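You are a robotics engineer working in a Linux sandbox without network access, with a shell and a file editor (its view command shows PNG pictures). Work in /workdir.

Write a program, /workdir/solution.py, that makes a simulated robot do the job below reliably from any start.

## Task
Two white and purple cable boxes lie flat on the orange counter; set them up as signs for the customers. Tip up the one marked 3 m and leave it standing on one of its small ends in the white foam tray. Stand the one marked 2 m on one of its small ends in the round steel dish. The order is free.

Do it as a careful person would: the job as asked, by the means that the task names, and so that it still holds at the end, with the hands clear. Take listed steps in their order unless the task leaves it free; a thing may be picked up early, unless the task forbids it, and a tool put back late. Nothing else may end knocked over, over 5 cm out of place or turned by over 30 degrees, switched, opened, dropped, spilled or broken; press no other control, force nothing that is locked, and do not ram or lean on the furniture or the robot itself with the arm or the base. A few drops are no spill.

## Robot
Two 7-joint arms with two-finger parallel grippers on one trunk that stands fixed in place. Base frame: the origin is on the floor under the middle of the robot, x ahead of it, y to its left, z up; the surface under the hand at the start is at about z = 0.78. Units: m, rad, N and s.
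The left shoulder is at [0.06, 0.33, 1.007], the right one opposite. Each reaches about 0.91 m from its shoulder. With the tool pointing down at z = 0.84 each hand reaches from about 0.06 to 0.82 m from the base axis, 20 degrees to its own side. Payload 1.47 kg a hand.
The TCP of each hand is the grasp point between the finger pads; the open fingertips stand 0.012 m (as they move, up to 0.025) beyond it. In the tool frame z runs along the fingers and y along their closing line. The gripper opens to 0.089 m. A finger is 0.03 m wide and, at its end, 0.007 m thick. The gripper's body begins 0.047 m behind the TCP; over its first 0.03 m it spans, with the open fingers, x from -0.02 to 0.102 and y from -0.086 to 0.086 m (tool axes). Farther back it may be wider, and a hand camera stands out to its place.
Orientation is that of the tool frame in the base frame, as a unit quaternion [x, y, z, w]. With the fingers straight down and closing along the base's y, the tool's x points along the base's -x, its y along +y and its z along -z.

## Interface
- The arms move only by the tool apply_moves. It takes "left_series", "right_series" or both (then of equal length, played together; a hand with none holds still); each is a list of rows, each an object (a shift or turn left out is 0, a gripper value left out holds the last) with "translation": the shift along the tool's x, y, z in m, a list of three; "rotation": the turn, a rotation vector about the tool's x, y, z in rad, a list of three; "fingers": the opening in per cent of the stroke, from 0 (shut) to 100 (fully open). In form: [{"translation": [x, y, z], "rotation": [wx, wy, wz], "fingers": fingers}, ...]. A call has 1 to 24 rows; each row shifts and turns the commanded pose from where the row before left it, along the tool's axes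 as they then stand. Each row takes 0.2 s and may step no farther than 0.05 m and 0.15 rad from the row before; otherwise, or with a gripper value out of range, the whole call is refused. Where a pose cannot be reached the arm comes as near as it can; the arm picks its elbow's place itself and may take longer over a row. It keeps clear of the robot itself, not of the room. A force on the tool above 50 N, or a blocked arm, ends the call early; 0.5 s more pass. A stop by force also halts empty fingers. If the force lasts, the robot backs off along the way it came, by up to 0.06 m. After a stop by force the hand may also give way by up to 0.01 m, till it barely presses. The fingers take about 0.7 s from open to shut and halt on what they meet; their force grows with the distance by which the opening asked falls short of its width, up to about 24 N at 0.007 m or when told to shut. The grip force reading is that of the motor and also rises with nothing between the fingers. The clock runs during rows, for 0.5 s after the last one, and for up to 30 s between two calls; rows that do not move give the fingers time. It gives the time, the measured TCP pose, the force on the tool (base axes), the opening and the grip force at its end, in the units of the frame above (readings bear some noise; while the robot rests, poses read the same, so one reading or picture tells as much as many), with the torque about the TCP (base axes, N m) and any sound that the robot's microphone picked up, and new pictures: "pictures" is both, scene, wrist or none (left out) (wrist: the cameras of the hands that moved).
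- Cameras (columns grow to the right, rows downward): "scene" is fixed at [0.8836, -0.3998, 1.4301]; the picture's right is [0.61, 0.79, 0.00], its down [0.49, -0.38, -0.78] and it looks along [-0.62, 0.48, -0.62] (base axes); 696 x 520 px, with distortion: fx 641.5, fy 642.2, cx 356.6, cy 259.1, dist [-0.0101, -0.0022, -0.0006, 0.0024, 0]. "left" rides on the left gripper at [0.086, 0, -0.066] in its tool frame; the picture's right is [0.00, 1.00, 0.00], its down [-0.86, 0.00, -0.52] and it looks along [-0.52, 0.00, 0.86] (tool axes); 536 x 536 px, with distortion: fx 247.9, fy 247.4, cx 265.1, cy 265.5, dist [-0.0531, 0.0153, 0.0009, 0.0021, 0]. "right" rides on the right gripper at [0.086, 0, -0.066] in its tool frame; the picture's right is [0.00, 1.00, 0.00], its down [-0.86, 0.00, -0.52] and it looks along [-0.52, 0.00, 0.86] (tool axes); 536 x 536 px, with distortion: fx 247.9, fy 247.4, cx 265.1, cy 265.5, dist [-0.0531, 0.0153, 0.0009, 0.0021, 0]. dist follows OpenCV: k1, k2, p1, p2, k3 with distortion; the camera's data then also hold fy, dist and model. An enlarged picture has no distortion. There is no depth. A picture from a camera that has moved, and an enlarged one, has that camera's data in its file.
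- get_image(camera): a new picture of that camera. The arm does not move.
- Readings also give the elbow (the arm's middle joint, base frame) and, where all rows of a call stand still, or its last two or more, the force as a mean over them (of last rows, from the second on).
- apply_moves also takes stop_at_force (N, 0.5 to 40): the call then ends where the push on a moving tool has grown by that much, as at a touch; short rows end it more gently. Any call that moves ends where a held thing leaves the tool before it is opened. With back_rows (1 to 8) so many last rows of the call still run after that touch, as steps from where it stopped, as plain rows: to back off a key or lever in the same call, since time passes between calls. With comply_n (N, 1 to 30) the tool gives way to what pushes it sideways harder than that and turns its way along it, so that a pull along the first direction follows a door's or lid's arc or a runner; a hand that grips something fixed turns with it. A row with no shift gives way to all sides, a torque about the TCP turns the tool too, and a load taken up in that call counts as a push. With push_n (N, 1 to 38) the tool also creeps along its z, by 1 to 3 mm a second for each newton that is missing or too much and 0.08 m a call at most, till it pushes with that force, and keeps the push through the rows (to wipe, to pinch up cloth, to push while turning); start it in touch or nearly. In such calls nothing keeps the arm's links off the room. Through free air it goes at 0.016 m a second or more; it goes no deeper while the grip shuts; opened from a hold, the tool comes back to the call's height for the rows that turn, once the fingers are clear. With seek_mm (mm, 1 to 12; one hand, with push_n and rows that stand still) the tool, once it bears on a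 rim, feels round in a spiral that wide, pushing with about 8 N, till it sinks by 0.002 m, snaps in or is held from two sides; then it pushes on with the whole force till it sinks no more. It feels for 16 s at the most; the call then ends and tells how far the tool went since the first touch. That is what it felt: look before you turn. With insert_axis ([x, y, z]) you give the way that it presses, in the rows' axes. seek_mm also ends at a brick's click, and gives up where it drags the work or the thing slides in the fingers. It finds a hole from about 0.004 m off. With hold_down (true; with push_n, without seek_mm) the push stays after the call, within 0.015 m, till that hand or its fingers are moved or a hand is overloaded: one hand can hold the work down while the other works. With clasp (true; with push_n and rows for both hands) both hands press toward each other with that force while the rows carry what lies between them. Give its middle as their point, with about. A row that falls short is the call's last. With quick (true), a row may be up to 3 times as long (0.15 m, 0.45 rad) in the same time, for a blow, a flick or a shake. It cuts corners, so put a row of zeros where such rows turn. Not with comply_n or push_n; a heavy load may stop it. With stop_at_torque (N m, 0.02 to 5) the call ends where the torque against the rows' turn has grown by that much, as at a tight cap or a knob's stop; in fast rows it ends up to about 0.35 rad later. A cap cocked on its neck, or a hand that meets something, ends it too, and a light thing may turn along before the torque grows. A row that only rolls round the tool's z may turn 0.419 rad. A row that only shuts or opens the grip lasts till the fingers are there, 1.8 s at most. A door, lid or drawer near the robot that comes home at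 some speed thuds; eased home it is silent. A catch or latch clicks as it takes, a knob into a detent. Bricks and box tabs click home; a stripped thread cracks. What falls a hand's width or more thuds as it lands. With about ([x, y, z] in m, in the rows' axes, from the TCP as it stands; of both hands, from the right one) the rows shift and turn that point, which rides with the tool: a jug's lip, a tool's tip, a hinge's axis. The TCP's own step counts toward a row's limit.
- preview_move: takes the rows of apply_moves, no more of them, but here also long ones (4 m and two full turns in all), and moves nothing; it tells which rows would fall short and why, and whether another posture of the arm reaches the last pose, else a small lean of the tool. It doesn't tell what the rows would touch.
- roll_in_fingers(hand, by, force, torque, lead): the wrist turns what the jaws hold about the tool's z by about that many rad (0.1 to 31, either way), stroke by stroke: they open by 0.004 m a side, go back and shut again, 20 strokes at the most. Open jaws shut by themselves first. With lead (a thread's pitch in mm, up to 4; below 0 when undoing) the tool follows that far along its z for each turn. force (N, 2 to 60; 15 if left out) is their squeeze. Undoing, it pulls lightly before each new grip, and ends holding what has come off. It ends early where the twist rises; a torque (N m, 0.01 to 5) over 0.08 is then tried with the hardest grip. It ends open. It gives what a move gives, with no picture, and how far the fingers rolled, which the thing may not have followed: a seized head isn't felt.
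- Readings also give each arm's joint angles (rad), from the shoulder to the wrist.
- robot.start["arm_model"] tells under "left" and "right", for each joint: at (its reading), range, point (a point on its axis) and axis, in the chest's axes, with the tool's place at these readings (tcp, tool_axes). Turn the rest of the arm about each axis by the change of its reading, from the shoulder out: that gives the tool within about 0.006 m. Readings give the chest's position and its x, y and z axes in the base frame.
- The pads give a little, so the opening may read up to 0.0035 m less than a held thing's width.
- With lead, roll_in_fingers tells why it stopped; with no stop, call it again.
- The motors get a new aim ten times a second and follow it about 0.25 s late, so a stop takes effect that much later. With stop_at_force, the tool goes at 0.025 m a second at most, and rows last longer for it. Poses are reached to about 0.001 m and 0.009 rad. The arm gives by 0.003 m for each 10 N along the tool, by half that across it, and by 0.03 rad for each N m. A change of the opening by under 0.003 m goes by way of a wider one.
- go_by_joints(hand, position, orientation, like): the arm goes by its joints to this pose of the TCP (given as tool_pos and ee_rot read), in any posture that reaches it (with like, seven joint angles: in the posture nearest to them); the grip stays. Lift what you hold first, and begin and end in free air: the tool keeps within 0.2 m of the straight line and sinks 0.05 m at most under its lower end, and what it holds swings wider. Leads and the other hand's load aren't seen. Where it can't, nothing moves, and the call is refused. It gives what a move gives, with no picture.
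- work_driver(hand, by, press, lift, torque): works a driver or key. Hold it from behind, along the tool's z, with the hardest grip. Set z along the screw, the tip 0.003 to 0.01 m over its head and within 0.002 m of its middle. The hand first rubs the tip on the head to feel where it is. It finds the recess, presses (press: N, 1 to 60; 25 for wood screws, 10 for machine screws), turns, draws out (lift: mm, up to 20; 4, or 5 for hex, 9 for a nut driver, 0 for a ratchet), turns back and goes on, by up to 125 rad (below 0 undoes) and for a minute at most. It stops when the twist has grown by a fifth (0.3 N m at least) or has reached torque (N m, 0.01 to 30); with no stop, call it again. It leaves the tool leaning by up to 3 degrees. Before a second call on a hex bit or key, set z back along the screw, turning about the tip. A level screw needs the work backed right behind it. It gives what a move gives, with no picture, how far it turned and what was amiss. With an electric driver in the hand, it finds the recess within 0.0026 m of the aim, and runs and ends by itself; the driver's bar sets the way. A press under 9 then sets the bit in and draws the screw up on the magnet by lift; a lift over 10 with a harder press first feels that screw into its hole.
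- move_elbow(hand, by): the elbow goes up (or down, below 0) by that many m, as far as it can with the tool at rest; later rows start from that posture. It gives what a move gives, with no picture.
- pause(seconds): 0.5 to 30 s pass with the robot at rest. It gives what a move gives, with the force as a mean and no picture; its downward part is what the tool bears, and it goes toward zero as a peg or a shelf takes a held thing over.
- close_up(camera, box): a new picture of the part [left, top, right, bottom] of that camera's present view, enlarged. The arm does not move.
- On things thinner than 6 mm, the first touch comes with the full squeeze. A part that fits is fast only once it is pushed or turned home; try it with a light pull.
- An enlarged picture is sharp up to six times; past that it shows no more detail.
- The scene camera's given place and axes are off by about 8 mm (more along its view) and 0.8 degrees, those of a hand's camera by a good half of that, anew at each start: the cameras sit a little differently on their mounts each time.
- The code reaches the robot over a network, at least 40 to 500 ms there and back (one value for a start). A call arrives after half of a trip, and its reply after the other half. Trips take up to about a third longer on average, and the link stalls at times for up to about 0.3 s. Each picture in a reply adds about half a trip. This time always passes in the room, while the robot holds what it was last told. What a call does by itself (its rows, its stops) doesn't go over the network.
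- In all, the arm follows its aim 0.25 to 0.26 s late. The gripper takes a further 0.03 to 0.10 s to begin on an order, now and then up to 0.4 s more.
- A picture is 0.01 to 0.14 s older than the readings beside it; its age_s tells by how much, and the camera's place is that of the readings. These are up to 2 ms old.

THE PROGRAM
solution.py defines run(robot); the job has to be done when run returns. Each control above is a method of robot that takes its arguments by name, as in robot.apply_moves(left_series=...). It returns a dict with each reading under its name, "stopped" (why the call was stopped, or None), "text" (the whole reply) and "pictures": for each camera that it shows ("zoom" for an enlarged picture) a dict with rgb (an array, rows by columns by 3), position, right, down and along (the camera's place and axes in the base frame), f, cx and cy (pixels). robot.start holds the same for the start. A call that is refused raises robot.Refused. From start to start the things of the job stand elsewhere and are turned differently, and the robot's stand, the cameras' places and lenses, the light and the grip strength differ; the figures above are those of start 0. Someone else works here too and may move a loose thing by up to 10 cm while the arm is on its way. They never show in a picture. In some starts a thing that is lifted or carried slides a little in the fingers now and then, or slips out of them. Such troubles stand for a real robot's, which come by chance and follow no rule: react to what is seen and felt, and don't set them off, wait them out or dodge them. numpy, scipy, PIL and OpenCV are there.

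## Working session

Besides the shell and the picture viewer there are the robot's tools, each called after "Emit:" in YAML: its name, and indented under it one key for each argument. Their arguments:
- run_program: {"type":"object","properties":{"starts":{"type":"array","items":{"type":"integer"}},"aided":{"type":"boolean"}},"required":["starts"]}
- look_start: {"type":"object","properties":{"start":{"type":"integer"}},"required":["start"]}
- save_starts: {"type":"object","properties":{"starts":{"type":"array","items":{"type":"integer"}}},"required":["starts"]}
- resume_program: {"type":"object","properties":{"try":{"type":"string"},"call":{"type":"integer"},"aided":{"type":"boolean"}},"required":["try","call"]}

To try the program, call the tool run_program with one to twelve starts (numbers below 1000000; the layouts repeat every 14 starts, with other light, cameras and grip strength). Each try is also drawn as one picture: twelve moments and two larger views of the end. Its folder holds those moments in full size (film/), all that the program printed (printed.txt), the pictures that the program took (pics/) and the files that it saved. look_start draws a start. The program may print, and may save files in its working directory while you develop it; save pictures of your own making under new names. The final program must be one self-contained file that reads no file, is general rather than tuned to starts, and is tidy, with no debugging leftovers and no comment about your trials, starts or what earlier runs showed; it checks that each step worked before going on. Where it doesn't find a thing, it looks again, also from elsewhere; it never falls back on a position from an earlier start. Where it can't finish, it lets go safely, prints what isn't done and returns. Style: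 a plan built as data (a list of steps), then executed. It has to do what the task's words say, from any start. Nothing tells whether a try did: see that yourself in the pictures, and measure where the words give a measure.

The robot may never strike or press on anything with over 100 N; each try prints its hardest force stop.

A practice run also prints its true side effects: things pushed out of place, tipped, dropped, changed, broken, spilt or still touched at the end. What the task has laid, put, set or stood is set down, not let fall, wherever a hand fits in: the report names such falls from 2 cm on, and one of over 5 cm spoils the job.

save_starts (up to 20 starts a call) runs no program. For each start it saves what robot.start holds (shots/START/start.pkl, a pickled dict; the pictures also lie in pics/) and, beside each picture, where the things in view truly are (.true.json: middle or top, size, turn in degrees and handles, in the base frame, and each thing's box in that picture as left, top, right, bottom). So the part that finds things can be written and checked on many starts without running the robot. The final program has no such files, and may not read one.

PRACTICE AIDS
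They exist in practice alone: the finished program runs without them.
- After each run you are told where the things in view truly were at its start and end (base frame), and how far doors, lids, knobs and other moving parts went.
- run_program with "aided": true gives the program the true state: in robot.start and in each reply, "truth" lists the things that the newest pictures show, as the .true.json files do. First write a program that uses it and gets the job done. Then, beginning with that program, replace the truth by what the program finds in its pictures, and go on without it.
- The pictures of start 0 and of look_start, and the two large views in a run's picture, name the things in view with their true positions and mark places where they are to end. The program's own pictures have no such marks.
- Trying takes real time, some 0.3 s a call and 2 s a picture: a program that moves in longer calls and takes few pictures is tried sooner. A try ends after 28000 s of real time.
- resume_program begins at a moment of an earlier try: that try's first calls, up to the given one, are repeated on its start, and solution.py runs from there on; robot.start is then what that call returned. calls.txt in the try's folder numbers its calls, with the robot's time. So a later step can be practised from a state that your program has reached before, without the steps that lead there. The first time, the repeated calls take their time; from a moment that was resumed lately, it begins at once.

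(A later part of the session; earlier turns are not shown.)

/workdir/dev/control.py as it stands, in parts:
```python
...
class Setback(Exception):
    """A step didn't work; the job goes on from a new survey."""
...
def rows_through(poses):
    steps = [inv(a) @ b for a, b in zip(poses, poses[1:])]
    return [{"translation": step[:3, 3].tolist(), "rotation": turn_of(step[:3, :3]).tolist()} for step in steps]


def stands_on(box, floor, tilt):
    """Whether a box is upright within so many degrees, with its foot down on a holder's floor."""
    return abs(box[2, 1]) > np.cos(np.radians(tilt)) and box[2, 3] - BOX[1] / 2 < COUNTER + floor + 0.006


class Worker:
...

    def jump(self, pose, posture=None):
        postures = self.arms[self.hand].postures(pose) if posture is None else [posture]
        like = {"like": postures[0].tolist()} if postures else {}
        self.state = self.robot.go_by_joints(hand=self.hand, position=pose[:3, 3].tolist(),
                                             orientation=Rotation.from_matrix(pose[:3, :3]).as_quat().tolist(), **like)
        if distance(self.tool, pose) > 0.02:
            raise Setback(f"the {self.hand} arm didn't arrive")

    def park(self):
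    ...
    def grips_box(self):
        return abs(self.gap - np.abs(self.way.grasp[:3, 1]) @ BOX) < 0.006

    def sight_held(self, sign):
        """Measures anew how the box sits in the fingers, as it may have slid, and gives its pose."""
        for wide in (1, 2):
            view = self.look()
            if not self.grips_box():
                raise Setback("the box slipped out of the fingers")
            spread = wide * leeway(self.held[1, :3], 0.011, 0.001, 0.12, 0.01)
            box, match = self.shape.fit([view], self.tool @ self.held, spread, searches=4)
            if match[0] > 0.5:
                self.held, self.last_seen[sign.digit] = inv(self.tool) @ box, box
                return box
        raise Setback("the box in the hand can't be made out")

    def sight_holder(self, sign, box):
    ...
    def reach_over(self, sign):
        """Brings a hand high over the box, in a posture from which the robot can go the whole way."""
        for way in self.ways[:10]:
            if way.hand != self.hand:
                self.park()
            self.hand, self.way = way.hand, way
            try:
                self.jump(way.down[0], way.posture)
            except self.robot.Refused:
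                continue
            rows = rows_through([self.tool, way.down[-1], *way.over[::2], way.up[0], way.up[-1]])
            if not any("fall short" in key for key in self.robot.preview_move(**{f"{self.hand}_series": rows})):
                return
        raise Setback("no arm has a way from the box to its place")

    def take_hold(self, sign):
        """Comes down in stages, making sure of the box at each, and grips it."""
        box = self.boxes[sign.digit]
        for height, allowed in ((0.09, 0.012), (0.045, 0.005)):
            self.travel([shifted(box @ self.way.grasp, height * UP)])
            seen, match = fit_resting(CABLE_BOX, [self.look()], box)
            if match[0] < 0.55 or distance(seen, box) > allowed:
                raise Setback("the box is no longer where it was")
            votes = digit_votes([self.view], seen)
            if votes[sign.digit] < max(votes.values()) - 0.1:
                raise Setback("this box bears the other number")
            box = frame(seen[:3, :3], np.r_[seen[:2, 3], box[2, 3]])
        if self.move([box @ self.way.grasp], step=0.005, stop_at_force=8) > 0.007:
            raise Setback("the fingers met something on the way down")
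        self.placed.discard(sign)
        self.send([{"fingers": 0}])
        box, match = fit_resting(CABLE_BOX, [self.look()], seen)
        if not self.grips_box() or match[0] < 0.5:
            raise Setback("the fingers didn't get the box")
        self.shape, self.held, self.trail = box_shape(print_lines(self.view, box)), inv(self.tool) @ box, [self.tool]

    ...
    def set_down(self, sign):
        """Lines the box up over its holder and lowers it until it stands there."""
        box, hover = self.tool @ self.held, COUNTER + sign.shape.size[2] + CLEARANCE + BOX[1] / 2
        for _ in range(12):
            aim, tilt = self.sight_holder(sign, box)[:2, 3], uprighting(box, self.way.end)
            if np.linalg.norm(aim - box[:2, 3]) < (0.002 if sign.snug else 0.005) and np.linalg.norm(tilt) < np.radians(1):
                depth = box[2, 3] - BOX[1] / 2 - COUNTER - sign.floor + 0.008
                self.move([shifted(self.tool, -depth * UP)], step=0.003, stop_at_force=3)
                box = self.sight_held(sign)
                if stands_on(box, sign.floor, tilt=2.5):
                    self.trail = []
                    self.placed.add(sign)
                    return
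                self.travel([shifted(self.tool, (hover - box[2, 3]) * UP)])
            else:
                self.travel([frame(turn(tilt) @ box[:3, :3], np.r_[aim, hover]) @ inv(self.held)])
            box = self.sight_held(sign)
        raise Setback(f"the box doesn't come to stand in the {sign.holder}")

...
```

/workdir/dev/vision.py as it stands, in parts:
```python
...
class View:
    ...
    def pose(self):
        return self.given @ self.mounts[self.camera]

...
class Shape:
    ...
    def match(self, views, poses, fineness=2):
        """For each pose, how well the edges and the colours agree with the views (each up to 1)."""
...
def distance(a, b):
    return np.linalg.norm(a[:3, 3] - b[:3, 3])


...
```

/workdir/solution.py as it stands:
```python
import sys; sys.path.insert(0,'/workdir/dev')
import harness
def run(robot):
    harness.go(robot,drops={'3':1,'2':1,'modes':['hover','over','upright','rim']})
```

```bash
cd /workdir && cat dev/vision.py
```

```text
from motion import *
from scipy.optimize import least_squares
from functools import cached_property


def corners(low, high):
    return np.array(list(itertools.product(*zip(low, high))), float)


def ramp(value, low, high):
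    return np.clip((value - low) / (high - low), 0, 1)


def nudge(x):
    return frame(turn(x[..., 3:]), x[..., :3])


def disc(radius):
    return cv2.getStructuringElement(cv2.MORPH_ELLIPSE, (2 * radius + 1, 2 * radius + 1))


def hand_solids(tool, gap):
    half = gap / 2
    finger = corners((-0.016, half, -0.04), (0.016, half + 0.012, 0.016 + (0.089 - gap) / 5))
    knuckle = np.vstack([corners((-0.012, half - 0.004, -0.045), (0.016, half + 0.02, -0.02)),
                         corners((-0.012, 0.04, -0.085), (0.012, half + 0.044, -0.055))])
    body = corners((-0.023, -0.052, -0.075), (0.025, 0.052, -0.042))
    return [carry(tool, solid) for solid in (finger, knuckle, finger * (1, -1, 1), knuckle * (1, -1, 1), body)]


class View:
    """A picture, free of distortion, with its camera's pose and the solids that block its sight."""

    def __init__(self, camera, picture, mounts, blocking=()):
        self.camera, self.picture, self.mounts, self.blocking = camera, picture, mounts, list(blocking)
        axes = np.column_stack([picture[name] for name in ("right", "down", "along")])
        self.given = frame(turn(turn_of(axes)), picture["position"])
        self.lens = np.array([[picture["f"], 0, picture["cx"]],
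                              [0, picture.get("fy", picture["f"]), picture["cy"]], [0, 0, 1]])
        self.rgb = cv2.undistort(picture["rgb"], self.lens, np.array(picture.get("dist", np.zeros(5)), float))
        self.smooth = cv2.GaussianBlur(self.rgb.astype(np.float32), (0, 0), 0.7)
        self.clear = np.pad(np.ones(np.array(self.rgb.shape[:2]) - 8, np.float32), 4)
        for solid in blocking:
            self.clear *= ~self.cover(solid, 3)

    def behind(self, *solids):
        return View(self.camera, self.picture, self.mounts, self.blocking + list(solids))

    @property
    def pose(self):
        return self.given @ self.mounts[self.camera]

    def project(self, points):
        pose = self.pose
        local = (points - pose[:3, 3]) @ (pose[:3, :3] @ self.lens.T)
        return np.where(local[..., 2:] > 0.005, local[..., :2] / np.maximum(local[..., 2:], 0.005), -1e4)

    def cover(self, solid, spare):
        mask, pixels = np.zeros(self.rgb.shape[:2], np.uint8), self.project(solid)
        pixels = pixels[pixels[:, 0] > -1e4]
        if len(pixels) > 2:
            cv2.fillConvexPoly(mask, cv2.convexHull(np.rint(pixels).astype(np.int32)), 1)
        return cv2.dilate(mask, disc(spare)) > 0

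    @cached_property
    def colours(self):
        """How orange, purple and pale each pixel is."""
        r, g, b = cv2.split(self.smooth)
        level = (r + g + b) / 3 + 10
        orange = ramp((r - b) / level, 0.5, 0.7) * ramp((g - b) / level, 0.15, 0.3)
        purple = ramp((r + b) / 2 - g, 10, 26) * ramp(np.minimum(r, b) - g, -5, 6) * ramp(b - g, 15, 30)
        pale = ramp(level, 45, 85) * ramp(np.ptp(self.smooth, axis=2) / level, 0.6, 0.4) * (1 - purple)
        return np.dstack([orange, purple, pale])

    @cached_property
    def edges(self):
        """Edge strength and direction (as a doubled angle), from coarse to fine."""
        root = np.sqrt(self.smooth)
        gx, gy = (cv2.Sobel(root, cv2.CV_32F, k, 1 - k, scale=1 / 8) for k in (1, 0))
        xx, xy, yy = (gx * gx).sum(2), (gx * gy).sum(2), (gy * gy).sum(2)
        field = np.dstack([xx - yy, 2 * xy]) / (xx + yy + 0.15)[..., None]
        return [cv2.GaussianBlur(field, (0, 0), blur) for blur in (5, 2.5, 1)]


def sample(image, pixels):
    flat = np.clip(pixels, -9, 9999).astype(np.float32).reshape(-1, 2)
    values = cv2.remap(image, np.resize(flat, (len(flat) // 512 + 1, 512, 2)), None, cv2.INTER_LINEAR)
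    return values.reshape((-1,) + image.shape[2:])[:len(flat)].reshape(pixels.shape[:-1] + image.shape[2:])


def plan_grid(cell, height):
    x, y = np.meshgrid(np.arange(0.15, 0.95, cell), np.arange(-0.65, 0.65, cell), indexing="ij")
    return np.stack([x, y, np.full_like(x, height)], -1)


def calibrate(views, mounts):
    """Finds how the cameras sit on their mounts: rays to the same feature have to meet."""
    cell = 0.001
    grid = plan_grid(cell, COUNTER + 0.015)
    sift, found = cv2.SIFT_create(1500, contrastThreshold=0.02), []
    for view in views:
        pixels = view.project(grid)
        steep = unit(view.pose[:3, 3] - grid)[..., 2] > 0.5
        usable = (sample(cv2.erode(view.clear, disc(14)), pixels) > 0.99) & steep & (grid[..., 0] > 0.25)
        keys, codes = sift.detectAndCompute(sample(view.rgb[..., 1], pixels), usable.astype(np.uint8))
        spots = grid[0, 0] + cell * np.array([(key.pt[1], key.pt[0], 0) for key in keys]).reshape(-1, 3)
        found.append((spots, carry(inv(view.pose), spots), codes))
    index, rays = [], []
    for a, b in itertools.combinations(range(len(views)), 2):
        if min(len(found[a][0]), len(found[b][0])) < 2:
            continue
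        for best, second in cv2.BFMatcher().knnMatch(found[a][2], found[b][2], k=2):
            i, j = best.queryIdx, best.trainIdx
            if best.distance < 0.75 * second.distance and np.linalg.norm(found[a][0][i] - found[b][0][j]) < 0.06:
                index.append((a, b))
                rays.append((found[a][1][i], found[b][1][j]))
    if not index:
        return 0
    index, rays = np.array(index), np.array(rays)
    given = np.array([view.given for view in views])
    owner = [CAMERAS.index(view.camera) for view in views]
    spread = np.outer([1, 1, 2], [0.004, 0.004, 0.006, 0.008, 0.008, 0.008])

    def gaps(x):
        poses = (given @ nudge(x.reshape(3, 6) * spread)[owner])[index]
        world = (poses[..., :3, :3] @ rays[..., None])[..., 0]
        return np.sum(unit(np.cross(world[:, 0], world[:, 1])) * (poses[:, 1, :3, 3] - poses[:, 0, :3, 3]), 1)

    x = np.zeros(18)
    for noise in (0.005, 0.001, 0.0004):
        x = least_squares(lambda x: np.r_[gaps(x) / noise, 0.5 * x], x, loss="cauchy").x
    mounts.update(zip(CAMERAS, nudge(x.reshape(3, 6) * spread)))
    return np.sum(np.abs(gaps(x)) < 0.001)


CAMERAS = HANDS + ("scene",)
PALE, PURPLE, ORANGE = (-0.5, -0.5, 1), (-0.5, 1, -0.3), (1, 0, -0.5)


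class Shape:
    """A thing's looks: its edges as (from, to, normal, normal) and its surface as (point, normal, colour)."""

    def __init__(self, size, lines, surface, halo, creased=True):
        self.size, self.halo, self.creased = np.array(size), halo, creased
        marks = [(a + (b - a) * share, unit(b - a), m, n) for a, b, m, n in np.array(lines, float)
                 for count in [int(np.ceil(np.linalg.norm(b - a) / 0.008))] for share in (np.arange(count) + 0.5) / count]
        self.points, self.tangents, *self.faces = np.array(marks).swapaxes(0, 1)
        self.spots, self.normals, self.wanted = np.array(surface, float).swapaxes(0, 1)

    def outline(self, view, poses):
        """Where the edges' points fall in a view, the edges' normals there, and which can be seen."""
        sight = unit(carry(inv(poses), view.pose[None, :3, 3]) - self.points)
        first, second = ((sight * normals).sum(-1) for normals in self.faces)
        facing = np.maximum(first, second) * (self.creased | (first * second < 0))
        pixels = view.project(carry(poses, self.points))
        along = unit(view.project(carry(poses, self.points + 1e-3 * self.tangents)) - pixels)
        return pixels, along[..., ::-1] * (1, -1), ramp(facing, 0.1, 0.3) * sample(view.clear, pixels)

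    def match(self, views, poses, fineness=2):
        """For each pose, how well the edges and the colours agree with the views (each up to 1)."""
        sums = 0
        for view in views:
            pixels, normals, seen = self.outline(view, poses)
            field, (x, y) = sample(view.edges[fineness], pixels), np.moveaxis(normals, -1, 0)
            edge = field[..., 0] * (x * x - y * y) + field[..., 1] * 2 * x * y
            pixels = view.project(carry(poses, self.spots))
            facing = (unit(carry(inv(poses), view.pose[None, :3, 3]) - self.spots) * self.normals).sum(-1)
            shown = ramp(facing, 0.1, 0.7) * sample(view.clear, pixels)
            colour = (sample(view.colours, pixels) * self.wanted).sum(-1)
            sums = sums + np.array([part.sum(-1) for part in (edge * seen, seen, colour * shown, shown)])
        return np.array([sums[0] / (sums[1].mean() + 4), sums[2] / (sums[3].mean() + 4)])

    def search(self, views, pose, spread, seed):
        """Random search round a pose; spread holds the likely shifts and turns in the thing's own axes."""
        rng, best, width = np.random.default_rng(seed), np.zeros(6), np.ones(6)
        for fineness, count in ((0, 400), (0, 200), (0, 100), (1, 100), (1, 100), (1, 60), (2, 60), (2, 60)):
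            x = np.vstack([best, best + width * rng.standard_normal((count, 6))])
            score = self.match(views, pose @ nudge(x * spread), fineness)
            order = np.argsort(0.004 * (x * x).sum(1) - score[0] * (3 - fineness) - score[1])
            best, width = x[order[0]], 0.3 * width + 0.5 * np.sqrt(np.mean((x[order[1:8]] - x[order[0]]) ** 2, 0))
        return best

    def polish(self, views, pose, spread, x):
        """Pulls the edges onto the nearest steps of colour."""
        steps = np.arange(-8, 8.1, 0.5)
        for reach in (3, 2, 1.5, 1):
            found = []
            for view in views:
                pixels, normals, seen = self.outline(view, pose @ nudge(x * spread))
                profile = np.sqrt(sample(view.smooth, pixels[:, None] + steps[:, None] * normals[:, None]))
                strength = np.linalg.norm(profile[:, 2:] - profile[:, :-2], axis=2)
                peaks = (strength[:, 1:-1] >= strength[:, 2:]) & (strength[:, 1:-1] > strength[:, :-2])
                merit = peaks * np.sqrt(strength[:, 1:-1]) * np.exp(-0.5 * (steps[2:-2] / reach) ** 2)
                at = merit.argmax(1)
                a, b, c = (strength[np.arange(len(at)), at + k] for k in range(3))
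                offset = steps[at + 2] + 0.25 * np.clip((c - a) / np.maximum(2 * b - a - c, 1e-6), -1, 1)
                found.append((view, pixels + offset[:, None] * normals, normals, seen * ramp(b, 0.1, 0.5)))

            def misses(x):
                points = carry(pose @ nudge(x * spread), self.points)
                off = np.concatenate([weight * ((view.project(points) - goal) * normals).sum(1) / reach
                                      for view, goal, normals, weight in found])
                return np.r_[off / (1 + 4 * off ** 2) ** 0.35, x]

            x = least_squares(misses, x, max_nfev=10).x
        return x

    def fit(self, views, pose, spread, searches=1):
        """The best pose near a guess, and how well it matches."""
        views = [view for view in views if self.outline(view, pose)[2].sum() > 8]
        if not views:
            return pose, np.zeros(2)
        starts = [np.zeros(6)] + [self.search(views, pose, spread, seed) for seed in range(searches)]
        ends = np.array([self.polish(views, pose, spread, x) for x in starts])
        poses = pose @ nudge(ends * spread)
        matches = self.match(views, poses).T
        best = (matches @ (3, 0.5) - 0.04 * (ends * ends).sum(1)).argmax()
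        return poses[best], matches[best]

    def propose(self, views, axes, count):
        """Likely poses on the counter, judged by colour alone, of the thing resting with these axes."""
        cell, height = 0.004, np.abs(axes[2]) @ self.size
        shown = self.normals @ axes[2] > (0.5 if height < 0.05 else -0.5)
        halo = self.halo(np.abs(axes) @ self.size / 2 + (0.012, 0.012, 0))
        points = np.vstack([self.spots[shown] @ axes.T, halo])
        wanted = np.vstack([self.wanted[shown] / shown.sum(), np.tile(ORANGE, (len(halo), 1)) * 0.5 / len(halo)])
        levels = np.round(points[:, 2] + COUNTER + height / 2, 3)
        plans = {level: np.pad(plan_colours(views, plan_grid(cell, level)), ((40, 40), (40, 40), (0, 0)))
                 for level in set(levels)}
        layers = [plans[level] @ weights.astype(np.float32) for level, weights in zip(levels, wanted)]
        grid, turns = plan_grid(cell, COUNTER + height / 2), turn(np.radians(np.arange(0, 360, 8))[:, None] * UP)
        rows, columns = grid.shape[:2]
        scores = np.array([sum(layer[i:i + rows, j:j + columns] for layer, (i, j) in zip(layers, offsets))
                           for offsets in np.rint((points @ turns.swapaxes(1, 2))[..., :2] / cell).astype(int) + 40])
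        best, poses = scores.max(0), []
        for _ in range(count):
            i, j = np.unravel_index(best.argmax(), best.shape)
            poses.append(frame(turns[scores[:, i, j].argmax()] @ axes, grid[i, j]))
            best[np.linalg.norm(grid - grid[i, j], axis=2) < 0.06] = -9
        return poses


def plan_colours(views, grid):
    colours, weight = 0, 0.3
    for view in views:
        pixels = view.project(grid)
        seen = (sample(view.clear, pixels) * unit(view.pose[:3, 3] - grid)[..., 2])[..., None]
        colours, weight = colours + seen * sample(view.colours, pixels), weight + seen
    return (colours / weight).astype(np.float32)


def oblong(half, count=6):
    x, y, z = half
    tips = np.array([(x, y, z), (-x, y, z), (-x, -y, z), (x, -y, z)])
    return np.vstack([np.linspace(a, b, count, endpoint=False) for a, b in zip(tips, np.roll(tips, -1, 0))])


def circle(half, count=24):
    angle = np.arange(count) * 2 * np.pi / count
    return np.column_stack([np.cos(angle), np.sin(angle), np.ones(count)]) * half


def loop(points):
    return [(a, b, UP, UP) for a, b in zip(points, np.roll(points, -1, 0))]


def cuboid(half):
    return [((m + n - along) * half, (m + n + along) * half, m, n)
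            for along, u, v in (np.roll(np.eye(3), k, 0) for k in range(3))
            for m, n in itertools.product((u, -u), (v, -v))]


def face_picture(view, box, xs, ys):
    """The printed face as seen from straight ahead, its points, and which of them the view shows."""
    points = np.stack(np.broadcast_arrays(xs, ys[:, None], BOX[2] / 2), -1)
    pixels = view.project(points @ box[:3, :3].T + box[:3, 3])
    facing = unit(view.pose[:3, 3] - box[:3, 3]) @ box[:3, 2] > 0.4
    return sample(view.smooth, pixels), points, (sample(view.clear, pixels) > 0.99) & facing


def print_lines(view, box):
    """The boldest edges of the print, one for each small square of the face."""
    picture, points, shown = face_picture(view, box, np.arange(-120, 120) / 4000, np.arange(-260, 260) / 4000)
    root = cv2.GaussianBlur(np.sqrt(picture[..., 1]), (0, 0), 1.5)
    slope = np.dstack(np.gradient(root)[::-1] + (0 * root,)) * shown[..., None]
    strength, lines = np.linalg.norm(slope, axis=2), []
    for i, j in itertools.product(*(range(0, size, 20) for size in root.shape)):
        at = tuple(np.add(np.unravel_index(strength[i:i + 20, j:j + 20].argmax(), (20, 20)), (i, j)))
        if strength[at] > max(0.15, 0.45 * strength.max()):
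            along = 0.001 * np.cross(unit(slope[at]), UP)
            lines.append((points[at] - along, points[at] + along, UP, UP))
    return lines


def box_shape(lines=()):
    half, band, surface = BOX / 2, 0.028, []
    for along, u, v in (np.roll(np.eye(3), k, 0) for k in range(3)):
        ticks = [np.linspace(-a + 0.004, a - 0.004, int(a * 130) + 1) for a in (half @ u, half @ v)]
        for normal, a, b in itertools.product((along, -along), *ticks):
            point = normal * half + a * u + b * v
            surface.append((point, normal, PURPLE if normal[2] > 0 and point[1] > band else PALE))
    lines = [*lines, *cuboid(half), ((-half[0], band, half[2]), (half[0], band, half[2]), UP, UP)]
    return Shape(BOX, lines, surface, oblong)


def holder_shape(half, lines, outline, creased):
    inside = np.vstack([outline(half - (inset, inset, 0))[::skip] for inset, skip in ((0.005, 1), (0.018, 1), (0.032, 3))])
    return Shape(2 * half, lines, [(point, UP, PALE) for point in inside], outline, creased)


BOX_CORNERS = corners(-BOX / 2, BOX / 2)
TRAY_HALF, DISH_HALF = np.array([0.09, 0.046, 0.007]), np.array([0.046, 0.046, 0.012])
CABLE_BOX = box_shape()
TRAY = holder_shape(TRAY_HALF, cuboid(TRAY_HALF - 0.0007), oblong, creased=False)
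DISH = holder_shape(DISH_HALF, loop(circle(DISH_HALF, 48)), circle, creased=True)

GLYPHS = {"2": ".#####. ##...## .....## ....### ...###. .###... .##.... ##..... #######",
          "3": ".#####. ##...## .....## ....##. ..###.. .....## .....## ##...## .#####."}


def digit_votes(views, box):
    """How much the digit on a box's face looks like each glyph, summed over the views that show it."""
    votes = dict.fromkeys(GLYPHS, 0.0)
    for view in views:
        picture, _, shown = face_picture(view, box, np.arange(-32, -13, 0.5) / 1000, np.arange(-7, -30, -0.5) / 1000)
        if shown.all():
            for digit, rows in GLYPHS.items():
                glyph = np.array([[mark == "." for mark in row] for row in rows.split()], np.float32)
                glyph = cv2.GaussianBlur(np.pad(cv2.resize(glyph, (25, 35)), 2, constant_values=1), (0, 0), 1.5)
                votes[digit] += cv2.matchTemplate(picture[..., 1].copy(), glyph, cv2.TM_CCOEFF_NORMED).max()
    return votes


def bare_counter(view):
    """Where a view shows bare counter. Small islands don't count: they may be seen through a mesh."""
    red, orange = view.rgb[..., 0], view.colours[..., 0] > 0.7
    rough = cv2.morphologyEx(red, cv2.MORPH_GRADIENT, disc(2)) > 0.17 * red
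    plain = orange & ~rough & (red > 0.62 * np.median(red[orange]))
    labels = cv2.connectedComponents(plain.astype(np.uint8), connectivity=4)[1]
    return (plain & (np.bincount(labels.ravel()) > 3000)[labels]).astype(np.float32)


def carve(views):
    """Heights on the counter: space is free wherever some view sees bare counter through it."""
    ground = np.dstack([Relief.cells(), np.full(Relief.SHAPE, COUNTER)])
    orange = cv2.erode((plan_colours(views, ground)[..., 0] > 0.6).astype(np.uint8), disc(3))
    counter = cv2.fillConvexPoly(np.zeros(Relief.SHAPE, np.float32), cv2.convexHull(cv2.findNonZero(orange)), 1)
    bare = [bare_counter(view) for view in views]
    heights, standing = ground[..., 2].astype(np.float32), np.ones(Relief.SHAPE, bool)
    for rise in np.arange(0.01, 0.24, 0.012):
        points, free, against = ground + rise * UP, 0, 0
        for view, mask in zip(views, bare):
            pixels, eye = view.project(points), view.pose[:3, 3]
            behind = eye + (points - eye) * (eye[2] - COUNTER) / (eye[2] - COUNTER - rise)
            seen = sample(view.clear, pixels) > 0.99
            free = free + seen * sample(mask, pixels)
            against = against + seen * sample(counter, ((behind[..., :2] - Relief.ORIGIN) / Relief.CELL)[..., ::-1])
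        standing &= (free < 0.7) & (against > 1.5)
        heights[standing] = COUNTER + rise + 0.006
    return heights


def leeway(axis, across, along, about, off):
    """Likely shifts and turns of a thing that moves mainly in the plane square to one of its axes."""
    axis = np.abs(axis)
    return np.r_[across + (along - across) * axis, off + (about - off) * axis]


def fit_resting(shape, views, pose):
    return shape.fit(views, pose, leeway(pose[2, :3], 0.006, 0.003, 0.06, 0.005))


def distance(a, b):
    return np.linalg.norm(a[:3, 3] - b[:3, 3])


def fit_box(views, guess):
    """Fits a box that rests level or, if that matches poorly, one that leans on something."""
    pose, match = fit_resting(CABLE_BOX, views, guess)
    if match[0] < 0.7 and match[1] > 0.4:
        leaning, other = CABLE_BOX.fit(views, pose, leeway(pose[2, :3], 0.008, 0.008, 0.08, 0.15), searches=2)
        if other.sum() > match.sum() + 0.05:
            return leaning, other
    return pose, match


def propose_upright(views, carved):
    """For each tall thing on the counter, the likeliest pose of a box standing there."""
    _, _, sizes, middles = cv2.connectedComponentsWithStats((carved > COUNTER + 0.13).astype(np.uint8))
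    axes = turn(np.radians(np.arange(0, 360, 12))[:, None, None] * UP) @ turn([[np.pi / 2, 0, 0], [-np.pi / 2, 0, 0]])
    for middle in middles[1:][sizes[1:, cv2.CC_STAT_AREA] > 40]:
        poses = frame(axes.reshape(-1, 3, 3), np.r_[Relief.ORIGIN + middle[::-1] * Relief.CELL, COUNTER + 0.075])
        yield poses[(CABLE_BOX.match(views, poses, 0).T @ (3, 1)).argmax()]


def find_boxes(views, carved, known):
    """Up to two cable boxes: where they were, face up or upright, and failing that face down or on edge."""
    fits = [fit_box(views, guess) for guess in (*known, *propose_upright(views, carved))]
    for rolls in ([0], [np.pi, np.pi / 2, -np.pi / 2]):
        fits += [fit_box(views, guess) for roll in rolls for guess in CABLE_BOX.propose(views, turn([0, roll, 0]), 3)]
        found = []
        for pose, (edge, colour) in sorted(fits, key=lambda fit: -fit[1].sum()):
            apart = all(distance(pose, other) > 0.055 for other, _ in found)
            if apart and edge > 0.47 - 0.12 * abs(pose[2, 1]) and colour > 0.7:
                found.append((pose, colour))
        if sum(colour > 0.78 for _, colour in found) >= 2:
            break
    return [pose for pose, _ in found[:2]]


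def name_boxes(views, boxes, known):
    """Tells the boxes apart by their digits or, where no view shows one, by where they last were."""
    def leaning_to_three(pose):
        votes = digit_votes(views, pose)
        away = {digit: distance(pose, known[digit]) if digit in known else 0.1 for digit in GLYPHS}
        return votes["3"] - votes["2"] + 0.25 * np.tanh((away["2"] - away["3"]) / 0.05)

    scores = [leaning_to_three(pose) for pose in boxes]
    middle = np.mean(scores) if len(boxes) == 2 else 0
    return {"3" if score > middle else "2": pose for pose, score in zip(boxes, scores) if abs(score - middle) > 0.1}


def find_holder(shape, views, known):
    guesses = known + shape.propose(views, np.eye(3), 3)
    pose, match = max((fit_resting(shape, views, guess) for guess in guesses), key=lambda fit: fit[1].sum())
    return pose if match[0] > 0.55 and match[1] > 0.75 else None


def footprint(shape, pose, spare=0):
    points = (carry(pose, shape.points)[:, 1::-1] - Relief.ORIGIN[::-1]) / Relief.CELL
    mask = cv2.fillConvexPoly(np.zeros(Relief.SHAPE, np.uint8), cv2.convexHull(np.rint(points).astype(np.int32)), 1)
    return cv2.dilate(mask, disc(spare)) > 0


def relief_round(carved, things, lifted):
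    """The carved heights with the known things at their true size, without the box to be lifted."""
    heights = carved.copy()
    for shape, pose in things + [(CABLE_BOX, lifted)]:
        heights[footprint(shape, pose, 3) | footprint(shape, pose, 6) & (carved < COUNTER + 0.02)] = COUNTER
    for shape, pose in things:
        heights = np.maximum(heights, footprint(shape, pose) * np.float32(carry(pose, shape.points)[:, 2].max()))
    return Relief(heights)
```

```bash
cd /workdir && cat dev/motion.py
```

```text
import itertools
from collections import Counter, namedtuple
import numpy as np, cv2
from scipy.spatial.transform import Rotation

UP = np.array([0.0, 0.0, 1.0])
COUNTER = 0.78
BOX = np.array([0.07, 0.14, 0.03])
HANDS = ("left", "right")
SIDE = {"left": 1.0, "right": -1.0}
CLEARANCE = 0.025
TRANSIT = 1.1


def turn(vector):
    vector = np.asarray(vector, float)
    return Rotation.from_rotvec(vector.reshape(-1, 3)).as_matrix().reshape(vector.shape[:-1] + (3, 3))


def turn_of(matrix):
    return Rotation.from_matrix(matrix.reshape(-1, 3, 3)).as_rotvec().reshape(matrix.shape[:-2] + (3,))


def frame(axes=np.eye(3), origin=(0, 0, 0)):
    axes, origin = np.asarray(axes, float), np.asarray(origin, float)
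    pose = np.zeros(np.broadcast_shapes(axes.shape[:-2], origin.shape[:-1]) + (4, 4))
    pose[..., :3, :3], pose[..., :3, 3], pose[..., 3, 3] = axes, origin, 1
    return pose


inv = np.linalg.inv


def carry(pose, points):
    return points @ np.swapaxes(pose[..., :3, :3], -1, -2) + pose[..., None, :3, 3]


def shifted(pose, shift):
    return frame(origin=shift) @ pose


def unit(vectors):
    return vectors / np.maximum(np.linalg.norm(vectors, axis=-1, keepdims=True), 1e-12)


def tool_pose(origin, yaw, tilt):
    return frame(turn(yaw * UP) @ np.diag([-1.0, 1, -1]) @ turn([0, tilt, 0]), origin)


def between(a, b, step=0.04, angle=0.13):
    swing, shift = turn_of(a[:3, :3].T @ b[:3, :3]), b[:3, 3] - a[:3, 3]
    count = int(np.ceil(max(np.linalg.norm(shift) / step, np.linalg.norm(swing) / angle, 1)))
    share = np.arange(1, count + 1)[:, None] / count
    return list(frame(a[:3, :3] @ turn(share * swing), a[:3, 3] + share * shift))


def block(low, high, pitch=0.012):
    ticks = [np.linspace(a, b, int(np.ceil((b - a) / pitch)) + 1) for a, b in zip(low, high)]
    points = np.stack(np.meshgrid(*ticks), -1).reshape(-1, 3)
    return points[(np.isclose(points, low) | np.isclose(points, high)).any(1)]


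FINGERS = np.vstack([block((-0.015, 0.044, -0.005), (0.015, 0.052, 0.014)),
                     block((-0.015, 0.044, -0.035), (0.015, 0.058, -0.005))])
KNUCKLE = block((-0.012, 0.05, -0.085), (0.012, 0.086, -0.04), 0.02)
HAND_SHAPE = np.vstack([FINGERS, FINGERS * (1, -1, 1), KNUCKLE, KNUCKLE * (1, -1, 1),
                        block((-0.023, -0.052, -0.08), (0.023, 0.052, -0.047), 0.022),
                        block((-0.038, -0.05, -0.26), (0.038, 0.05, -0.09), 0.03),
                        block((-0.058, -0.018, -0.118), (-0.03, 0.018, -0.078), 0.02),
                        block((0.07, -0.016, -0.1), (0.106, 0.016, -0.06), 0.02)])
BOX_SHAPE = block(-BOX / 2, BOX / 2, 0.018)


class Arm:
    def __init__(self, start, hand):
        model = start["arm_model"][hand]
        axes, chest = np.array(start["chest axes"]).T, np.array(start["chest position"])
        self.rest = np.array(model["at"])
        self.low, self.high = np.array(model["range"]).T
        self.points = np.array(model["point"]) @ axes.T + chest
        self.axes = np.array(model["axis"]) @ axes.T
        self.axes /= np.linalg.norm(self.axes, axis=1, keepdims=True)
        self.tool = frame(turn(turn_of(axes @ np.array(model["tool_axes"]).T)), axes @ model["tcp"] + chest)
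        self.avoid = np.array([[0.0, 0.0, 9.0]])

    def forward(self, joints):
        rotation, shift = np.tile(np.eye(3), (len(joints), 1, 1)), np.zeros((len(joints), 3))
        axes, points = [], []
        for axis, point, angle in zip(self.axes, self.points, (joints - self.rest).T):
            axes.append(rotation @ axis)
            points.append(rotation @ point + shift)
            rotation = rotation @ turn(angle[:, None] * axis)
            shift = points[-1] - rotation @ point
        pose, axes, points = frame(rotation, shift) @ self.tool, np.stack(axes, 1), np.stack(points, 1)
        jacobian = np.concatenate([np.cross(axes, pose[:, None, :3, 3] - points), axes], 2).swapaxes(1, 2)
        return pose, jacobian, points

    def skeleton(self, joints):
        pose, _, points = self.forward(joints[None])
        bends = np.vstack([points[0, 0] - 0.25 * UP, points[0, [0, 3, 4, 6]], pose[0, :3, 3]])
        return np.linspace(bends[:-1], bends[1:], 5).reshape(-1, 3)

    def step(self, joints, goals, damping=1e-5):
        pose, jacobian, points = self.forward(joints)
        miss = np.hstack([goals[..., :3, 3] - pose[:, :3, 3],
                          turn_of(goals[..., :3, :3] @ pose[:, :3, :3].swapaxes(1, 2))])
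        normal = jacobian @ jacobian.swapaxes(1, 2) + damping * np.eye(6)
        change = (jacobian.swapaxes(1, 2) @ np.linalg.solve(normal, miss[..., None]))[..., 0]
        change /= np.maximum(1, np.abs(change).max(1, keepdims=True) / 0.5)
        return joints + change, np.linalg.norm(miss * [1, 1, 1, 0.2, 0.2, 0.2], axis=1), points

    def strain(self, joints, points):
        """0 for an easy posture, over 1 for one at a joint's end or against the robot's body."""
        margin = np.minimum(joints - self.low, self.high - joints).min(1)
        links = np.concatenate([points[:, [3, 4, 6]], (points[:, [3]] + points[:, [4]]) / 2], 1)
        mast = np.linalg.norm(links[..., :2], axis=2).min(1)
        column = np.linalg.norm(points[:, [4, 6], :2] - self.points[0, :2], axis=2).min(1)
        other = np.linalg.norm(links[:, :, None] - self.avoid, axis=3).min((1, 2))
        return np.max([(0.45 - margin) / 0.35, (0.24 - mast) / 0.1, (0.25 - column) / 0.09, (0.26 - other) / 0.09,
                       (1.2 - points[:, 3, 2]) / 0.14, (0.9 - joints[:, 3]) / 0.45, 0 * margin], axis=0)

    def postures(self, goal, count=6):
        rng = np.random.default_rng(0)
        joints = rng.uniform([-1.2, -0.9, -1.2, 1.2, -0.8, 0.3, -3], [1.6, 0.9, 1.2, 2.4, 0.8, 2, 3], (60, 7))
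        for _ in range(30):
            joints, miss, points = self.step(joints, goal, 1e-3)
            joints[:, ::2] = (joints[:, ::2] + np.pi) % (2 * np.pi) - np.pi
        strain = self.strain(joints, points) + 10 * (miss > 1e-3)
        chosen = []
        for index in np.argsort(strain + 0.02 * np.abs(joints[:, [0, 2, 4]]).sum(1)):
            if strain[index] < 1 and all(np.linalg.norm(joints[index] - other) > 0.7 for other in chosen):
                chosen.append(joints[index])
        return chosen[:count]

    def follow(self, joints, paths):
        """Worst strain and the joints' travel for each posture along its path."""
        worst, travel = np.zeros(len(joints)), np.zeros(len(joints))
        for goals in paths.swapaxes(0, 1):
            before = joints
            for _ in range(3):
                joints, miss, points = self.step(joints, goals)
            jump = np.abs(joints - before).max(1)
            worst = np.max([worst, self.strain(joints, points), 2.0 * (miss > 0.002), (jump - 0.3) / 0.3], axis=0)
            travel += jump
        return worst, travel


class Relief:
    ORIGIN, CELL, SHAPE = np.array([0.1, -0.7]), 0.004, (210, 350)

    def __init__(self, heights):
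        self.heights = heights
        self.grown = {}

    @classmethod
    def cells(cls):
        return np.stack(np.meshgrid(*map(np.arange, cls.SHAPE), indexing="ij"), -1) * cls.CELL + cls.ORIGIN

    def lack(self, points, margin):
        """How far the points have to rise to be clear by the margin, sideways."""
        if margin not in self.grown:
            size = 2 * int(round(margin / self.CELL)) + 1
            self.grown[margin] = cv2.dilate(self.heights, cv2.getStructuringElement(cv2.MORPH_ELLIPSE, (size, size)))
        index = np.clip(np.rint((points[..., :2] - self.ORIGIN) / self.CELL).astype(int), 0, np.array(self.SHAPE) - 1)
        return (self.grown[margin][index[..., 0], index[..., 1]] - points[..., 2]).max(-1)

    def crowding(self, points):
        return 400 * np.maximum(self.lack(points, 0.004), 0) + 30 * np.maximum(self.lack(points, 0.02), 0)


Way = namedtuple("Way", "cost hand posture end grasp down over up")


def grasp_in_box(end, side, lean, along):
    """Tool pose in the box's frame: `end` will be the top, the hand and its camera are on the `side` face."""
    z = -(np.sin(lean) * end + np.cos(lean) * side)
    x = np.sin(lean) * side - np.cos(lean) * end
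    depth = np.abs(side) @ BOX / 2 - 0.005
    return frame(np.column_stack([x, np.cross(z, x), z]), along * end + depth * side)


def grasps(box, relief):
    """The grasps that come from above and close level, each with its end and its cost; balanced ones cost least."""
    sides = {(0, 0, 1): 0, (0, 0, -1): 1, (1, 0, 0): 2, (-1, 0, 0): 2}
    for sense, side, lean, along in itertools.product((1, -1), sides, np.radians((42, 34, 26)), (0.003, 0.018, 0.035)):
        end = np.array([0.0, sense, 0.0])
        grasp = grasp_in_box(end, np.array(side), lean, along)
        if (box @ grasp)[2, 2] < -0.4 and abs((box @ grasp)[2, 1]) < 0.5:
            cost = sides[side] + 4 * (sense < 0) + 1.5 * abs(lean - np.radians(40)) + 60 * along
            yield end, grasp, cost + relief.crowding(carry(box @ grasp, HAND_SHAPE))


def uprighting(pose, end):
    """The shortest turn that brings this end of a box to the top."""
    axis = pose[:3, :3] @ end
    return unit(np.cross(axis, UP)) * np.arccos(np.clip(axis[2], -1, 1))


def carry_paths(box, grasp, end, spins, goal, relief):
    """Box poses (spins x steps) from the lift to the hover over the goal, tipping up on the way."""
    share = np.linspace(0, 1, 29)
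    axes = turn(spins[:, None, None] * share[:, None] * UP) @ turn(share[:, None] * uprighting(box, end)) @ box[:3, :3]
    boxes = frame(axes, (box[:3, 3] + share[:, None] * (goal - box[:3, 3])) * (1, 1, 0))
    heights = relief.lack(carry(boxes, np.vstack([BOX_SHAPE, carry(grasp, HAND_SHAPE)])), 0.02) + CLEARANCE
    heights[:, 0] = np.maximum(heights[:, 0], box[2, 3] + CLEARANCE)
    steps_apart = np.maximum(np.abs(share[:, None] - share) * (len(share) - 1) - 1, 0)
    boxes[..., 2, 3] = (heights[:, None, :] - 0.012 * steps_apart).max(2)
    return boxes


def rising(poses):
    """The poses straight above these, up to the height for free travel."""
    return np.stack([shifted(poses, share * (TRANSIT - poses[..., 2, 3:]) * UP) for share in np.linspace(0, 1, 8)], -3)


def plan_ways(arms, box, holder, sign, relief):
    """Ways to stand the box in its holder that an arm can follow, the best one first."""
    goal, notch = np.r_[holder[:2, 3], COUNTER + sign.floor + BOX[1] / 2], np.radians(15)
    options = {hand: [] for hand in arms}
    for end, grasp, cost in grasps(box, relief):
        width = holder[:3, :3].T @ turn(uprighting(box, end)) @ box[:3, 0]
        heading = np.arctan2(width[1], width[0])
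        spins = np.arange(-23, 23) * notch + (-heading % notch)
        span = BOX[0] * np.abs(np.sin(heading + spins)) + BOX[2] * np.abs(np.cos(heading + spins))
        boxes = carry_paths(box, grasp, end, spins, goal, relief)
        down, up = rising(box @ grasp)[::-1], rising(frame(boxes[:, -1, :3, :3], goal) @ grasp)
        costs = cost + relief.crowding(carry(up[:, 0], HAND_SHAPE)) + 30 * (boxes[..., 2, 3].max(1) - goal[2])
        costs += 300 * np.maximum(span + 0.03 - sign.width, 0) + 2 * span / sign.width
        wrists = carry(up[:, 0], np.array([[0, 0, -0.22]]))[:, 0]
        for hand, arm in arms.items():
            within = np.flatnonzero(np.linalg.norm(wrists - arm.points[0], axis=1) < 0.72)
            options[hand] += [Way(costs[i], hand, posture, end, grasp, down, boxes[i] @ grasp, up[i])
                              for posture in arm.postures(down[0]) for i in within]
    ways = []
    for hand, own in options.items():
        if own:
            paths = np.array([np.vstack([way.down, way.over, way.up]) for way in own])
            strains, travels = arms[hand].follow(np.array([way.posture for way in own]), paths)
            ways += [way._replace(cost=way.cost + 2 * strain ** 2 + 0.1 * travel)
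                     for way, strain, travel in zip(own, strains, travels) if strain < 1]
    return sorted(ways, key=lambda way: way.cost)
```

```bash
cd /workdir && python3 - <<'EOF'
import re
p='dev/control.py'; s=open(p).read()
def rep(a,b):
    global s
    assert s.count(a)==1,(s.count(a),a)
    s=s.replace(a,b)
rep('''    def jump(self, pose, posture=None):
        postures = self.arms[self.hand].postures(pose) if posture is None else [posture]
        like = {"like": postures[0].tolist()} if postures else {}
        self.state = self.robot.go_by_joints(hand=self.hand, position=pose[:3, 3].tolist(),
                                             orientation=Rotation.from_matrix(pose[:3, :3]).as_quat().tolist(), **like)
        if distance(self.tool, pose) > 0.02:
            raise Setback(f"the {self.hand} arm didn't arrive")
''','''    def swing(self, pose, posture):
        """Goes to a pose by the joints and tells whether the robot found a way there."""
        try:
            self.state = self.robot.go_by_joints(hand=self.hand, position=pose[:3, 3].tolist(), like=posture.tolist(),
                                                 orientation=Rotation.from_matrix(pose[:3, :3]).as_quat().tolist())
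        except self.robot.Refused:
            return False
        if distance(self.tool, pose) > 0.02:
            raise Setback(f"the {self.hand} arm didn't arrive")
        return True

    def jump(self, pose):
        if not any(self.swing(pose, posture) for posture in 2 * self.arms[self.hand].postures(pose)[:2]):
            raise Setback(f"the {self.hand} arm finds no way")
''')
rep('''            try:
                self.jump(way.down[0], way.posture)
            except self.robot.Refused:
                continue
            rows = rows_through([self.tool, way.down[-1], *way.over[::2], way.up[0], way.up[-1]])
            if not any("fall short" in key for key in self.robot.preview_move(**{f"{self.hand}_series": rows})):
                return
''','''            if self.swing(way.down[0], way.posture):
                rows = rows_through([self.tool, way.down[-1], *way.over[::2], way.up[0], way.up[-1]])
                if not any("fall short" in key for key in self.robot.preview_move(**{f"{self.hand}_series": rows})):
                    return
''')
rep('''    def sight_held(self, sign):
        """Measures anew how the box sits in the fingers, as it may have slid, and gives its pose."""
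''','''    def sight_held(self, sign, down=False):
        """Measures anew how the box sits in the fingers, as it may have slid, and gives its pose.

        Down in a holder its foot may be hidden; then the last measure stands unless the view is a good one.
        """
''')
rep('''            if match[0] > 0.5:
                self.held, self.last_seen[sign.digit] = inv(self.tool) @ box, box
                return box
        raise Setback("the box in the hand can't be made out")
''','''            if match[0] > (0.6 if down else 0.42):
                self.held, self.last_seen[sign.digit] = inv(self.tool) @ box, box
                return box
        if not down:
            raise Setback("the box in the hand can't be made out")
        return self.tool @ self.held
''')
rep('''                box = self.sight_held(sign)
                if stands_on(''','''                box = self.sight_held(sign, down=True)
                if stands_on(''')
rep('''if not self.grips_box() or match[0] < 0.5:''','''if not self.grips_box() or match[0] < 0.35:''')
open(p,'w').write(s)
EOF
python3 dev/build.py && python3 -c "
import importlib.util,sys
sp=importlib.util.spec_from_file_location('s','/workdir/solution.py'); m=importlib.util.module_from_spec(sp); sp.loader.exec_module(m); print('ok')
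for h in m.HANDS: print(h)
" ; cat dev/data2.py; cat dev/t19.py; python3 -m pyflakes solution.py 2>&1 | head
```

```text
981 lines; longest 124
ok
left
right
import pickle,glob,time
from control import *
np.set_printoptions(precision=3,suppress=True,linewidth=170)
def tool_of(r,h): return frame(Rotation.from_quat(r[h+'_ee_rot']).as_matrix(),r[h+'_tool_pos'])
def runs(pat): return sorted(sum((glob.glob('/workdir/runs/'+p+'_start*') for p in pat.split()),[]),key=lambda p:(int(p.split('start')[1]),p))
BASE=runs('008 009 010')
def log(p): return pickle.load(open(p+'/log.pkl','rb'))
def states(p): return pickle.load(open(p+'/states.pkl','rb'))
def view_at(L,i,mounts):
    r=L[i][2]; h=next(iter(r['pictures']))
    return View(h,r['pictures'][h],mounts,hand_solids(tool_of(r,h),r[h+'_finger_gap']) if h in HANDS else [])
def survey(L,S):
    idx=[i for i in range(S['at']) if L[i][2].get('pictures') and L[i][0].startswith('survey')][-7:]
    V=[view_at(L,i,S['mounts']) for i in idx]
    T={}
    for i in idx:
        for t in L[i][2].get('truth') or []:
            if 'centre' in t: T[(t['name'],tuple(np.round(t['centre'],2)))]=t
    return V,list(T.values())
from data2 import *
from showcarve import paint
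from mont import mont
ims=[]
cases=[('013_start1',-5),('013_start18',1),('013_start12',-1),('010_start10',-1),('012_start2',-1),('013_start7',-1)]
for name,k in cases:
    p='/workdir/runs/'+name; L=log(p); SS=states(p)
    if name=='013_start1': k=[i for i,S in enumerate(SS) if '2' not in S['boxes']][0]
    S=SS[k]; V,T=survey(L,S); del L
    B=[t for t in T if t['name']=='boxed cable']; print(name,[(t['centre'],t['tilt']) for t in B])
    H=carve(V); ims.append(paint(H)[:350,60:650])
    n,_,stats,centres=cv2.connectedComponentsWithStats((H>COUNTER+0.13).astype(np.uint8))
    for c,st in zip(centres[1:],stats[1:]):
        if st[4]<20: continue
        xy=Relief.ORIGIN+c[::-1]*Relief.CELL
        axes=turn(np.radians(np.arange(0,360,12))[:,None]*UP)[:,None]@turn([[np.pi/2,0,0],[-np.pi/2,0,0]])
        poses=frame(axes.reshape(-1,3,3),np.r_[xy,COUNTER+0.074])
        g=poses[(CABLE_BOX.match(V,poses,0).T@(3,1)).argmax()]
        q,m=fit_resting(CABLE_BOX,V,g)
        d=min([np.linalg.norm(q[:3,3]-t['centre']) for t in B]+[9])
        print('   ',xy.round(3),st[4],'T' if d<0.008 else 'F',m.round(2),round(d*1000,1),'up',q[2,1].round(2))
mont(ims,3,'/workdir/dev/g.png')
python3.13: No module named pyflakes
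```

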